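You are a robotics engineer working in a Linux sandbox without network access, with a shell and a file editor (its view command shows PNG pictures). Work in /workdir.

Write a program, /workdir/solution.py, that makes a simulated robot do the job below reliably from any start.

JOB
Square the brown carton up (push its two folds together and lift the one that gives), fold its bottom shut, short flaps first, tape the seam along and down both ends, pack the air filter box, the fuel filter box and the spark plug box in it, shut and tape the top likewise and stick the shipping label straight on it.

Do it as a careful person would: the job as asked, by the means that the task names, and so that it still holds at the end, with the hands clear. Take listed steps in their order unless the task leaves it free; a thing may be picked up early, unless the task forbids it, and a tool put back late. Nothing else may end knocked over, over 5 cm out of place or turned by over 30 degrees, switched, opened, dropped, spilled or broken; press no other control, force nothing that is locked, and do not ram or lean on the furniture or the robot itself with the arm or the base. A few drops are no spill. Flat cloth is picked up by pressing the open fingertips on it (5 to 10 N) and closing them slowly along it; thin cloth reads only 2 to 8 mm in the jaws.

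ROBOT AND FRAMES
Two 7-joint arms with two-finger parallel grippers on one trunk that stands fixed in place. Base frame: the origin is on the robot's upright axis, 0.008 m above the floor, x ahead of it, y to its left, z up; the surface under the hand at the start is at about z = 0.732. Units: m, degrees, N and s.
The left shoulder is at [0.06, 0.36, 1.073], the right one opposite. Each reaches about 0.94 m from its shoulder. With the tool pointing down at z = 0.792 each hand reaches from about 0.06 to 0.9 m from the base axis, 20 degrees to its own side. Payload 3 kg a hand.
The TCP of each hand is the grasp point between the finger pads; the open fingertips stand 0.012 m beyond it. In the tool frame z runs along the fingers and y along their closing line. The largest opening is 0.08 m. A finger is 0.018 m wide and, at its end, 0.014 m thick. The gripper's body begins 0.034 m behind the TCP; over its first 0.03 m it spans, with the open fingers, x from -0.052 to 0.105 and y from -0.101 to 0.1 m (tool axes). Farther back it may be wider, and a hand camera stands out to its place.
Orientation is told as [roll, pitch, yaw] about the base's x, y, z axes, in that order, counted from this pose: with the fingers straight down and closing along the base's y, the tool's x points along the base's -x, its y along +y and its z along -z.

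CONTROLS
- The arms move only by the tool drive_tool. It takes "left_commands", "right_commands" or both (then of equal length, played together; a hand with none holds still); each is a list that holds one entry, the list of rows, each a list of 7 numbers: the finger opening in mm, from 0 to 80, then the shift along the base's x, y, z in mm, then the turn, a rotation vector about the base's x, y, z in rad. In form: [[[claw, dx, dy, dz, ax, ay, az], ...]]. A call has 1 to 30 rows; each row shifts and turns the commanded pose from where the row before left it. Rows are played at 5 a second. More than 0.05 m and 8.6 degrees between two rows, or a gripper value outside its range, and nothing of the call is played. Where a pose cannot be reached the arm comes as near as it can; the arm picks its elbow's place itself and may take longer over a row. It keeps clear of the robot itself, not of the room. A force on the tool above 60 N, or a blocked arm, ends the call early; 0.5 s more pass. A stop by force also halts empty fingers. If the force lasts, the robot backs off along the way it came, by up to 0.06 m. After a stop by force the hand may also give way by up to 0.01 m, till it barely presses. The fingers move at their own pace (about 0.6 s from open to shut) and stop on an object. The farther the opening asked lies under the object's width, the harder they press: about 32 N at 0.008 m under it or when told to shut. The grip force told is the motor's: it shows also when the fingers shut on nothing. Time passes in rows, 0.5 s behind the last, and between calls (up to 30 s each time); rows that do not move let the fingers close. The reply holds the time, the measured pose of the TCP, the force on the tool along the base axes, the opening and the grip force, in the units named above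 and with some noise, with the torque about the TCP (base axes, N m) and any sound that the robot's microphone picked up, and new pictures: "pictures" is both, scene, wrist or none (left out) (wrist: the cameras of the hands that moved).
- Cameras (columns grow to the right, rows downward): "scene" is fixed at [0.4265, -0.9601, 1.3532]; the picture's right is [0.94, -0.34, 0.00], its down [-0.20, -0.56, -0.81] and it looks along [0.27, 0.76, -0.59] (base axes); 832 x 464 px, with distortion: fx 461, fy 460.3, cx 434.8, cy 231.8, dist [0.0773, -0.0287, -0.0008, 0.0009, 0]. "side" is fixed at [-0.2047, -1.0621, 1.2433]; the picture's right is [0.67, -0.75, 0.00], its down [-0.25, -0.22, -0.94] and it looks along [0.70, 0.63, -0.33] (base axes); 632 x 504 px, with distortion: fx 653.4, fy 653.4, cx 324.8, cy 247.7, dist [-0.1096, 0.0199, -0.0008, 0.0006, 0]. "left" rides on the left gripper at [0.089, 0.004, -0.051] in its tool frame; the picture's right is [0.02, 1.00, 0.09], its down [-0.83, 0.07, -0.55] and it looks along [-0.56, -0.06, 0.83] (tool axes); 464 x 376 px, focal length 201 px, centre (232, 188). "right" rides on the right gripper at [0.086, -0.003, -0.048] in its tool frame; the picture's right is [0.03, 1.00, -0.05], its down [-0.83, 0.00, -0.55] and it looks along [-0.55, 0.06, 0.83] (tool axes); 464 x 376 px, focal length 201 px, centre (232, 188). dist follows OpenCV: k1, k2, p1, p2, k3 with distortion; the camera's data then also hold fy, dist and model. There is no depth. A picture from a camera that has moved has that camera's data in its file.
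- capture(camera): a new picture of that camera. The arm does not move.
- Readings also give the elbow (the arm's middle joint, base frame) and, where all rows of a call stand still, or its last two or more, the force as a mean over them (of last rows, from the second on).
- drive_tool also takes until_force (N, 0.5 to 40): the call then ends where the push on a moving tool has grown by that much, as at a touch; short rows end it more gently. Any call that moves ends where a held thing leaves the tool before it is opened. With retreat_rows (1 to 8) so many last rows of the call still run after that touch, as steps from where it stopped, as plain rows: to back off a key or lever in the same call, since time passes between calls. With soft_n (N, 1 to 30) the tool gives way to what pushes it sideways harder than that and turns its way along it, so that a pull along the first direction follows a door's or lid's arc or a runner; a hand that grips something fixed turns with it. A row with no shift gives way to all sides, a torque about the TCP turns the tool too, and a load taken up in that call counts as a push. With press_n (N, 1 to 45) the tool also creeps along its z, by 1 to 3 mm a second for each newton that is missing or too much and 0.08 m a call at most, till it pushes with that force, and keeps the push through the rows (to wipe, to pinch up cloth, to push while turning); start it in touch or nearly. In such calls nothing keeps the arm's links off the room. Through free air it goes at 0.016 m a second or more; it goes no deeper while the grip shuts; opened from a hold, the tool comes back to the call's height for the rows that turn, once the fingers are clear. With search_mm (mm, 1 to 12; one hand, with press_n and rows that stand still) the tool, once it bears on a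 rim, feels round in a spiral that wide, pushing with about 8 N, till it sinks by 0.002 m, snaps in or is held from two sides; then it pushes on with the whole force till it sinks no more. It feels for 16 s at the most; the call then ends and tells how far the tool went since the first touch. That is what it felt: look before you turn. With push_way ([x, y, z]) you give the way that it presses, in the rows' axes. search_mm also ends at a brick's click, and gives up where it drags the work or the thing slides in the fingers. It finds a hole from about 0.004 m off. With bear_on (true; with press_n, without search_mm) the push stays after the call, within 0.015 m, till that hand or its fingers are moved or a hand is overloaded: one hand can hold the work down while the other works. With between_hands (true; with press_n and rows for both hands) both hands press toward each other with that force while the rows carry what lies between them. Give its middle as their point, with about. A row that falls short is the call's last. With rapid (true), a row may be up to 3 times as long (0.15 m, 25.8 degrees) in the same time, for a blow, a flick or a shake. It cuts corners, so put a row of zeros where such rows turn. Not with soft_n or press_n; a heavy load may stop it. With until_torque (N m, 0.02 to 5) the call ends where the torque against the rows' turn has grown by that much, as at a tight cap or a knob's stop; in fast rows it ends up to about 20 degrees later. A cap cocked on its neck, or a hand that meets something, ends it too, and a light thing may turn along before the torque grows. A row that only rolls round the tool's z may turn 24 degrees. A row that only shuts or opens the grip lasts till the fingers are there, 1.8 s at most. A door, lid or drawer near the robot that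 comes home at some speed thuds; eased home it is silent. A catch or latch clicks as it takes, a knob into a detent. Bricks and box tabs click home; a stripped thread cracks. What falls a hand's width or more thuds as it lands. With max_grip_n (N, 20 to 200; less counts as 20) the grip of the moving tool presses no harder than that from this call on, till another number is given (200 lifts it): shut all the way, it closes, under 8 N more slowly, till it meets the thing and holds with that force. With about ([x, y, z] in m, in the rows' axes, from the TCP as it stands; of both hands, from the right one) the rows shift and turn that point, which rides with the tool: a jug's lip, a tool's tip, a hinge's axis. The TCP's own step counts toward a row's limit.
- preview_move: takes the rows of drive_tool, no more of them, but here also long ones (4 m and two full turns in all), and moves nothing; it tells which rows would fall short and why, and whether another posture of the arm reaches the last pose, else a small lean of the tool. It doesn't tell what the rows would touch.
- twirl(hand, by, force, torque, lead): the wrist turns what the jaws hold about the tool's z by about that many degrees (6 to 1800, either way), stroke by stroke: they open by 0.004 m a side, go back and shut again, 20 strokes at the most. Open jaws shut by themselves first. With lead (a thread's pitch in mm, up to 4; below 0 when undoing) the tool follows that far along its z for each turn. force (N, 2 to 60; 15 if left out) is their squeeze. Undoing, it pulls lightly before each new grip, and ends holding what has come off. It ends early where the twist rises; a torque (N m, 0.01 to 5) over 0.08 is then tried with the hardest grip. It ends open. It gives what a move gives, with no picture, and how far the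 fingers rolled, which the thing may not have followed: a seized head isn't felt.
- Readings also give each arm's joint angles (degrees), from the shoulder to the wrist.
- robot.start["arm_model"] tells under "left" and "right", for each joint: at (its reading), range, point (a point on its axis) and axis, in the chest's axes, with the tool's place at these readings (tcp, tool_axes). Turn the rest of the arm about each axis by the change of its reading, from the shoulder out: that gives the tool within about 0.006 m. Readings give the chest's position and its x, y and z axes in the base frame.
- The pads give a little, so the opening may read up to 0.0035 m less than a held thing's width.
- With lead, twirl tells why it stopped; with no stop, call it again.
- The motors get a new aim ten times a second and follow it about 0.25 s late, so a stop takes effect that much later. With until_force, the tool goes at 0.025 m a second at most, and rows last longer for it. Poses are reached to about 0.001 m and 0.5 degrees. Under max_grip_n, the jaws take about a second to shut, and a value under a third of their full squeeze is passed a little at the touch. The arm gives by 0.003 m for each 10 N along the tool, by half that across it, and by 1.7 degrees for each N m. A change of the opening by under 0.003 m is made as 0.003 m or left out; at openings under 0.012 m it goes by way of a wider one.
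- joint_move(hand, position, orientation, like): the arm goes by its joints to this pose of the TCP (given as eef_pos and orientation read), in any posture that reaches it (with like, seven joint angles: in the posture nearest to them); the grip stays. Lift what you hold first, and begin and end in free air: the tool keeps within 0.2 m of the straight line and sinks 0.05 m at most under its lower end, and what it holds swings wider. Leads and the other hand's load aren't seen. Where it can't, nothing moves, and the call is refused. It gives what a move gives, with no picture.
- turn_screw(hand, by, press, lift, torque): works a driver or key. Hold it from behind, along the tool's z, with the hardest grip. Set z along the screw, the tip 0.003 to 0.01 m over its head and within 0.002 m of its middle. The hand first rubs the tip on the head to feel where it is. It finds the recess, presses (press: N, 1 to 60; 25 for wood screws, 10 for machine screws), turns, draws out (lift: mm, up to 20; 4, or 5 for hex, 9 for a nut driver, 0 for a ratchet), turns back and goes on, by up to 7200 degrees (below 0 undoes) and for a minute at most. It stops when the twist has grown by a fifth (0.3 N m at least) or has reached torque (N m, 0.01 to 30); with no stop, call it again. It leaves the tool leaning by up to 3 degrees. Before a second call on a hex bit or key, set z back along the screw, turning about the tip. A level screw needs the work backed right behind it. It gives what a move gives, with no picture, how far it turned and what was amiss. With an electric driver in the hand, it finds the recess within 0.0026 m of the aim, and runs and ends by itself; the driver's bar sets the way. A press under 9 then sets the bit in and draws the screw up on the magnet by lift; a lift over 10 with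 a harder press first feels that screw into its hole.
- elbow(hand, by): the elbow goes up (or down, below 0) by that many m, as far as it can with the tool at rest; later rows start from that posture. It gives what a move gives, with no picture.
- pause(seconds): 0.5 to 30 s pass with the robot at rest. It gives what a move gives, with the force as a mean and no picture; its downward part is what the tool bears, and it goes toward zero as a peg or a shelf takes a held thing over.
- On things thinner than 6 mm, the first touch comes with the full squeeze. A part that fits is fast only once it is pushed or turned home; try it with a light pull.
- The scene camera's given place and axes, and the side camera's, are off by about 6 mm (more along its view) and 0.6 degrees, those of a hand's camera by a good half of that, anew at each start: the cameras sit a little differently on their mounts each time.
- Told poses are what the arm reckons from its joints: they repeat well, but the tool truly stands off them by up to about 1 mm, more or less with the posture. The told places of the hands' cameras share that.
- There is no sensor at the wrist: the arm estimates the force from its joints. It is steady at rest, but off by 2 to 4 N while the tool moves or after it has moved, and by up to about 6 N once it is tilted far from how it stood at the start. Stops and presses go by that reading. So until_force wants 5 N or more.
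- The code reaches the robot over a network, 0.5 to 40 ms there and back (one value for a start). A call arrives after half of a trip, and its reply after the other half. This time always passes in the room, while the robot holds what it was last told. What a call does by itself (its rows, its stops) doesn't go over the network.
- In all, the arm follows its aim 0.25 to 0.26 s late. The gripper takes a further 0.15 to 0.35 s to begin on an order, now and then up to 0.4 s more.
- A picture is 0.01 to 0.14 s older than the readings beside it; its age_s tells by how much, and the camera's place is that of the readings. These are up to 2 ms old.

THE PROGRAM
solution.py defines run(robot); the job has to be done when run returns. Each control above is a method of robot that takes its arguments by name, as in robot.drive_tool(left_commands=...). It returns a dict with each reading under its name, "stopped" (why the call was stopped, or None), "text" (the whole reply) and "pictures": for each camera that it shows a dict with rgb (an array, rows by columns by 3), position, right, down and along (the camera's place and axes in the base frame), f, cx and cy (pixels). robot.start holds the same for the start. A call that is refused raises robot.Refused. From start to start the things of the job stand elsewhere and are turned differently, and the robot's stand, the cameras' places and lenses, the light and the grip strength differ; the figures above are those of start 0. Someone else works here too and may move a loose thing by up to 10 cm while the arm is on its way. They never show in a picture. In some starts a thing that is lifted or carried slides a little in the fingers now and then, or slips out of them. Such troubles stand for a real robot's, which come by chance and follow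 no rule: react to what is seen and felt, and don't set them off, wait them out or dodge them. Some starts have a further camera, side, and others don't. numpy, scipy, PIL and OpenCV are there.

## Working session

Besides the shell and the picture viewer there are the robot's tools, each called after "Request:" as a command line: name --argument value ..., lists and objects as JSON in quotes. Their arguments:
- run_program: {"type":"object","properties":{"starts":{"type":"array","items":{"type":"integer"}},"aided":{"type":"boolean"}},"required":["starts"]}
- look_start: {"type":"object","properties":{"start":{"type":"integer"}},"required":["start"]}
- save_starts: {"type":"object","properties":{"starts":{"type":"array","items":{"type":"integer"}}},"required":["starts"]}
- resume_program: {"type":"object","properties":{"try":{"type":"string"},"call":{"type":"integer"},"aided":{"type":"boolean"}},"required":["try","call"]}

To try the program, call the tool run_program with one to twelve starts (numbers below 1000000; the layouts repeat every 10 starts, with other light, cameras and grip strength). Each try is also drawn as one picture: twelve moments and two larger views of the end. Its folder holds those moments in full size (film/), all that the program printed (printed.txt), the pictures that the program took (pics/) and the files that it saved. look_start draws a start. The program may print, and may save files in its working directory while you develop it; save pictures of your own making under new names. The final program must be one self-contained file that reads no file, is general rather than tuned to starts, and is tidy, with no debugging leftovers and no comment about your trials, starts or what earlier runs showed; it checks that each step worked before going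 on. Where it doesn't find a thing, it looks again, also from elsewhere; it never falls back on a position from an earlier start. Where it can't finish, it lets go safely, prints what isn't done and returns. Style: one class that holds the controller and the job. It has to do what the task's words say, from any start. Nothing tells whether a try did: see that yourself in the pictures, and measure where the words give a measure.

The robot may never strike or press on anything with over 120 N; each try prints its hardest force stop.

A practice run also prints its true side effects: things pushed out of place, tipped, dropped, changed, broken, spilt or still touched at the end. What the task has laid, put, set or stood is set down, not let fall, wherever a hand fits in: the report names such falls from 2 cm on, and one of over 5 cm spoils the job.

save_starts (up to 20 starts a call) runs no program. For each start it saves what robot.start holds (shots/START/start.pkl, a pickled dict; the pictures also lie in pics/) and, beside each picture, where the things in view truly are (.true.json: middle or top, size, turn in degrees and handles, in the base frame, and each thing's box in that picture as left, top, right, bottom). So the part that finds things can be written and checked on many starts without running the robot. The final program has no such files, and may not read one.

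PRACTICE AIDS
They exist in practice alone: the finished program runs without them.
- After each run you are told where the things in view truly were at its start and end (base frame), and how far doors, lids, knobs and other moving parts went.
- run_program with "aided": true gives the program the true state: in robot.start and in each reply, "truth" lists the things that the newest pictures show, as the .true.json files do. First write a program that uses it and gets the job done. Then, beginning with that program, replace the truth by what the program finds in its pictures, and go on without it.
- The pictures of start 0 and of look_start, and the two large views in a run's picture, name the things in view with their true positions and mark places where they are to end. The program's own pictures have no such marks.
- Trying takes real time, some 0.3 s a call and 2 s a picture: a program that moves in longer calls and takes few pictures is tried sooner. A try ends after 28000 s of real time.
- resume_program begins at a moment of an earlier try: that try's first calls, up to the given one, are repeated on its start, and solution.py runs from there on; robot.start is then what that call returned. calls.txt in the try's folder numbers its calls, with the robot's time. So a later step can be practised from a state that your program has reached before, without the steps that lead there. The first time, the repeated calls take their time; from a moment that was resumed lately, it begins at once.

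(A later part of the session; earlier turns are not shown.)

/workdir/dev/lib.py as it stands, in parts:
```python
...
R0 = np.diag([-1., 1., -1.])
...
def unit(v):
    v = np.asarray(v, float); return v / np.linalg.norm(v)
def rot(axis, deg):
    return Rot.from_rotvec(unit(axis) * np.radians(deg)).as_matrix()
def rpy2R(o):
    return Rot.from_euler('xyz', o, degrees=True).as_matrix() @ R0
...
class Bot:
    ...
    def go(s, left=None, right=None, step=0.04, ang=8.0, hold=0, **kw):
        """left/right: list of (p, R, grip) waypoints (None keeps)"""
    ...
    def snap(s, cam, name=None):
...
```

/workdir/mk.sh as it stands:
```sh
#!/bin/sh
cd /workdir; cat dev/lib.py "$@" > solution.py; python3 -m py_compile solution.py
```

View /workdir/pics/a.png

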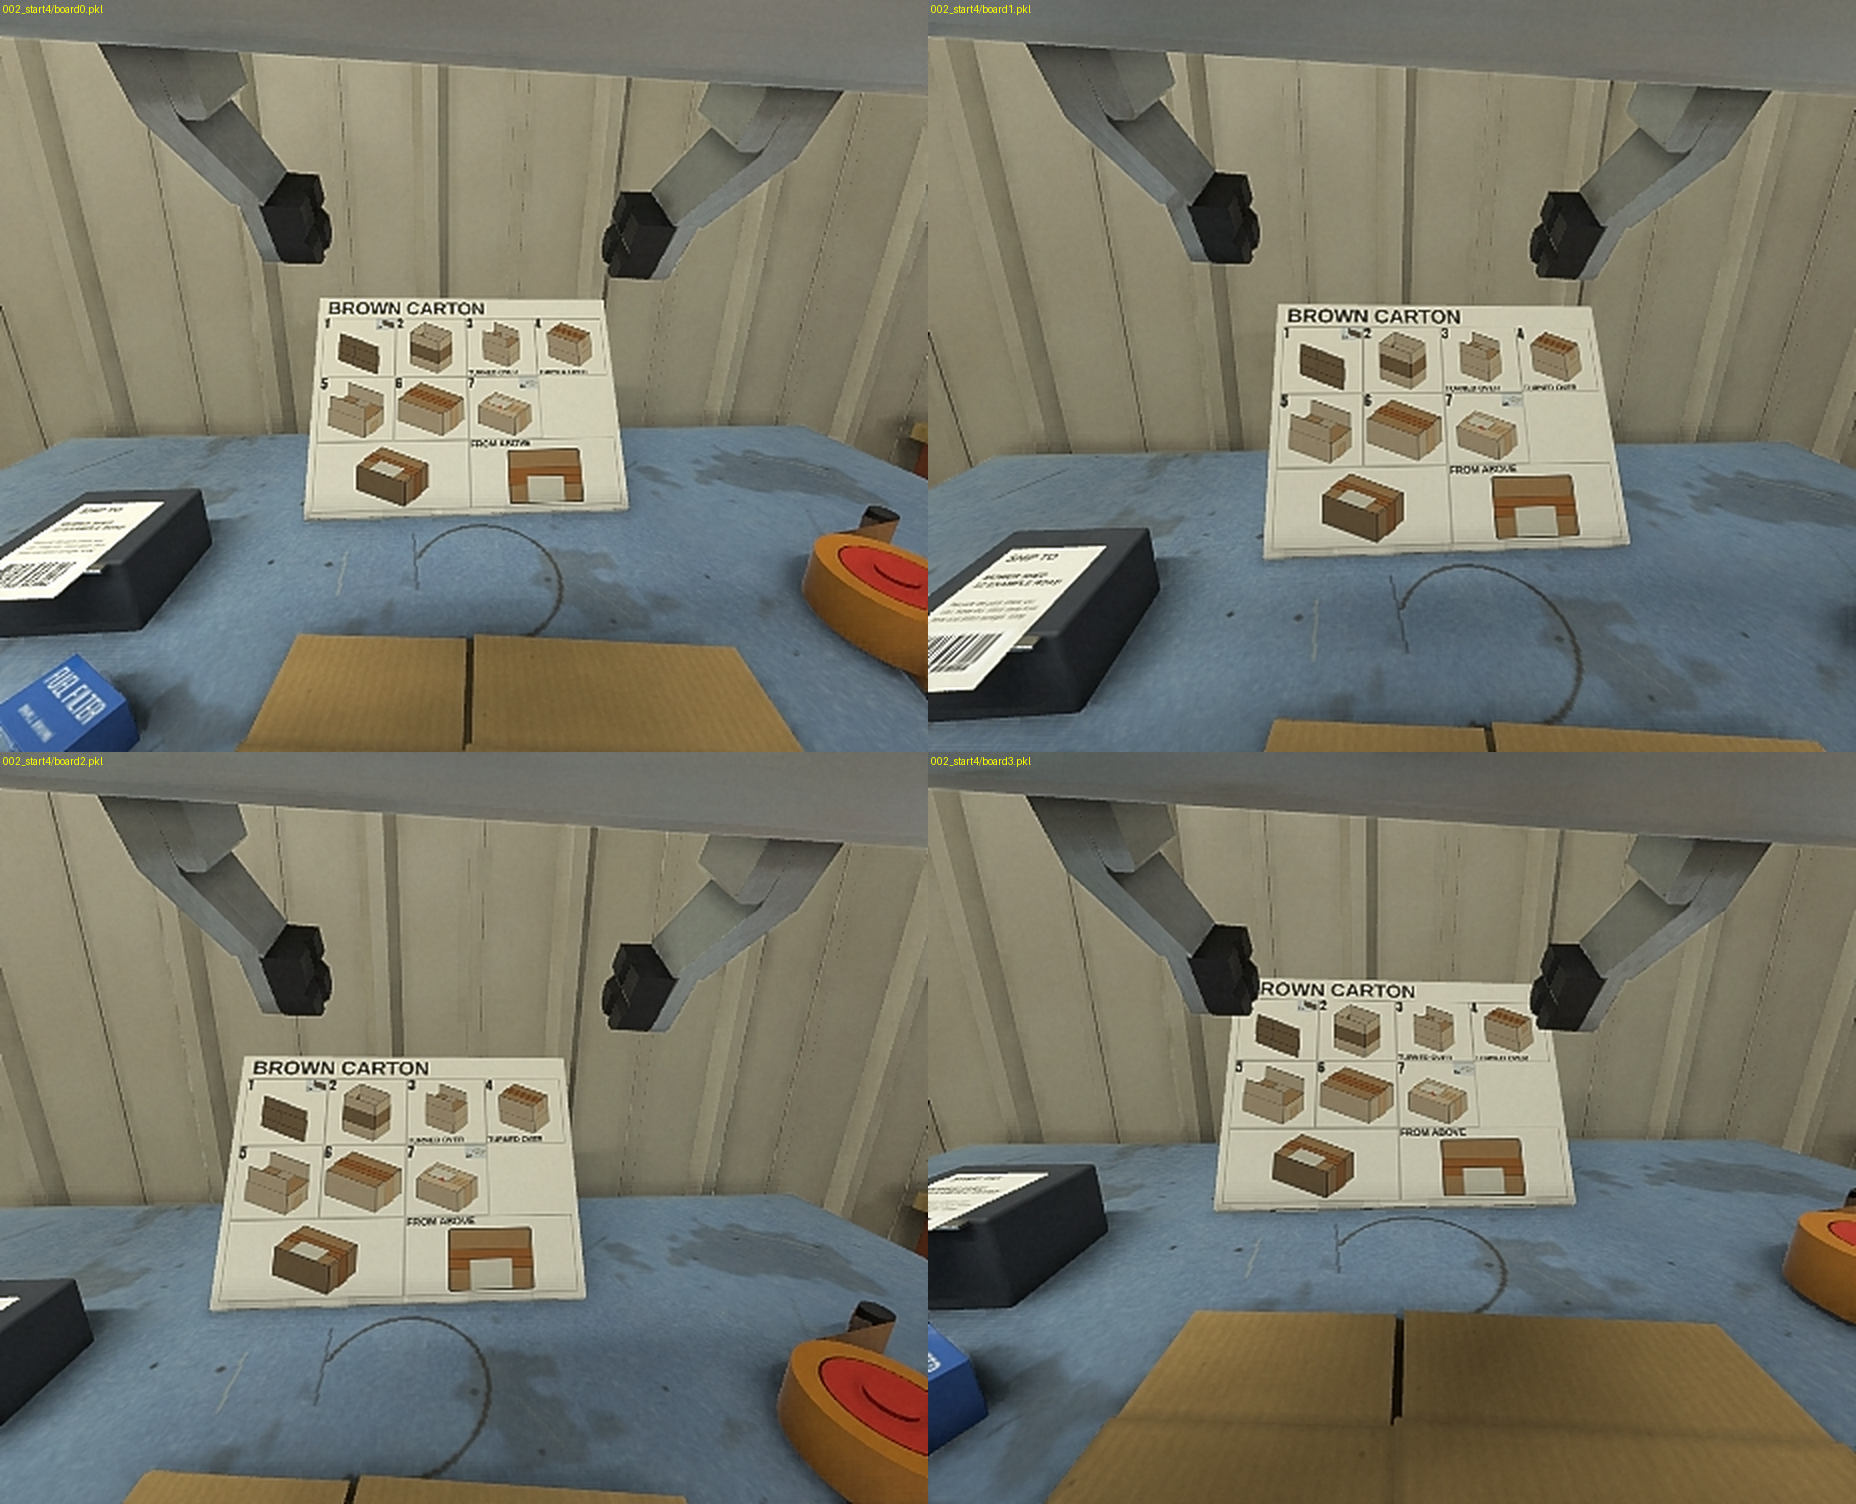

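View /workdir/pics/b.png

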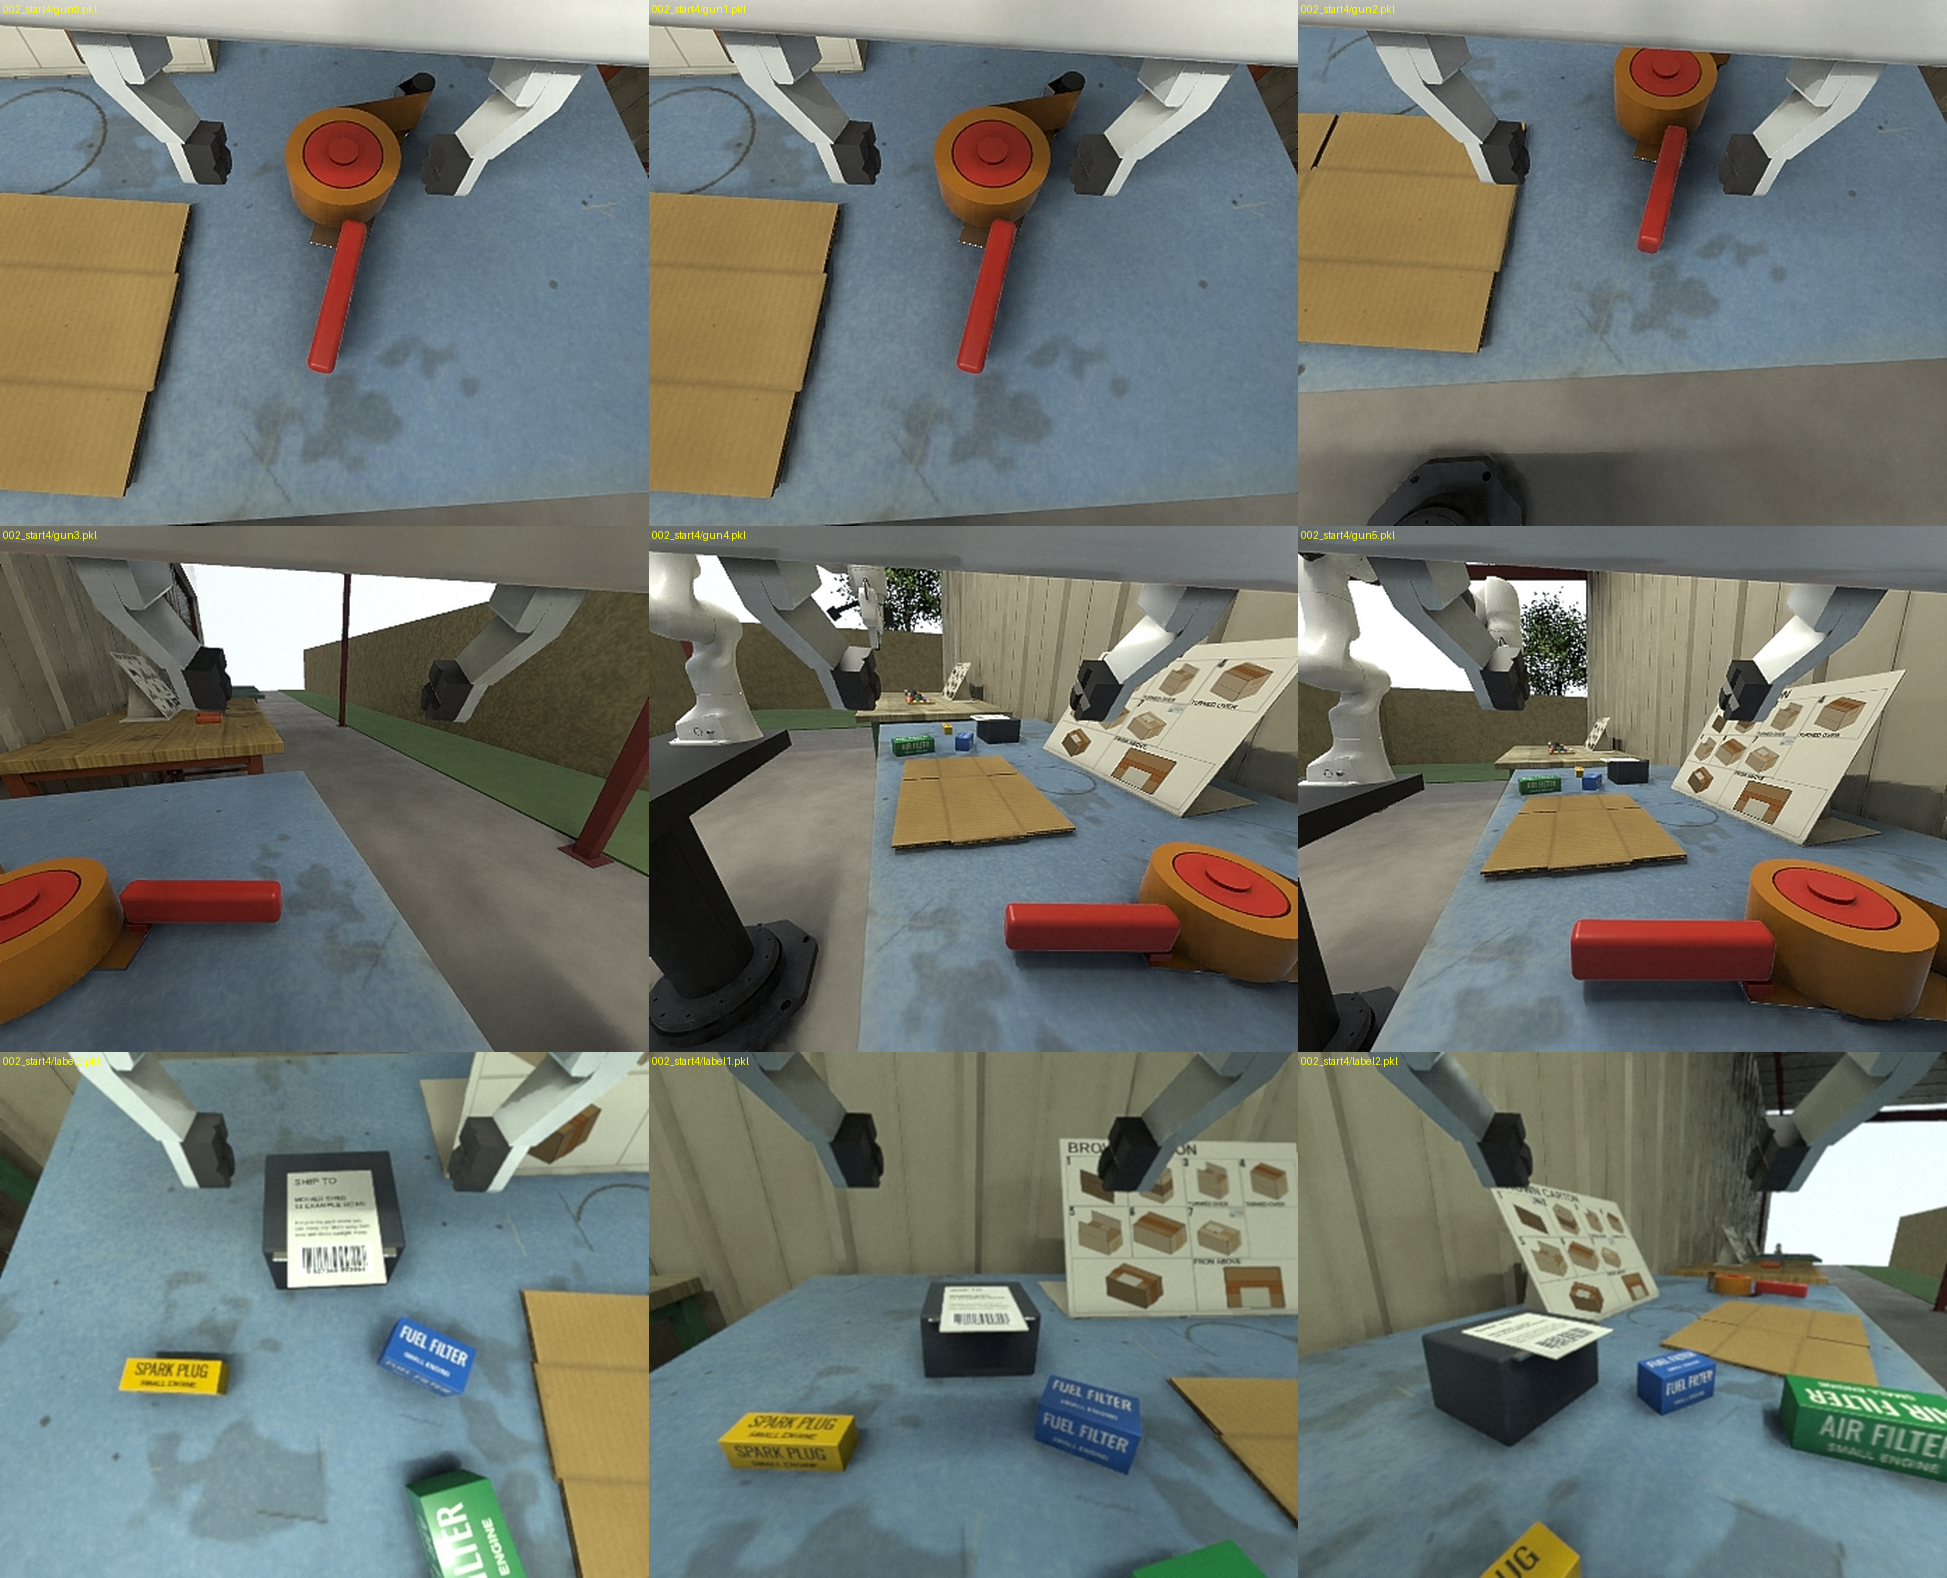

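```bash
cd /workdir; cat >> dev/lib.py <<'E'
_LOG = open('log.txt', 'w') if os.path.exists('.link') else None
import builtins
def print(*a, **k):
    if _LOG: builtins.print(*a, file=_LOG, flush=True, **k)
    else: builtins.print(*a, **k)
def look_pose(b, h, eye, target, up):
    p0 = b.r.start['pictures'][h]
    P, R = np.array(b.r.start[h + '_eef_pos']), rpy2R(b.r.start[h + '_orientation'])
    Rc = R.T @ np.column_stack([p0['right'], p0['down'], p0['along']]); pc = R.T @ (p0['position'] - P)
    al = unit(np.array(target) - eye); dn = unit(np.array(up) - al * (al @ np.array(up)))
    C = np.column_stack([np.cross(dn, al), dn, al])
    Rt = C @ Rc.T
    u, _, vt = np.linalg.svd(Rt); Rt = u @ vt
    return np.array(eye) - Rt @ pc, Rt
E
cat > dev/e2.py <<'E'
def run(robot):
    b = Bot(robot)
    y = b.truth['brown carton inside']['top'][1]
    b.go(right=([0.6, y-0.35, 1.1], rot(Y,15)@R0), left=([0.6,y+0.35,1.1],rot(Y,15)@R0))
    b.snap('right','r'); b.snap('left','l')
    json.dump(b.truth, open('truth.json','w'))
E
./mk.sh dev/e2.py
```

```text
(no output)
```

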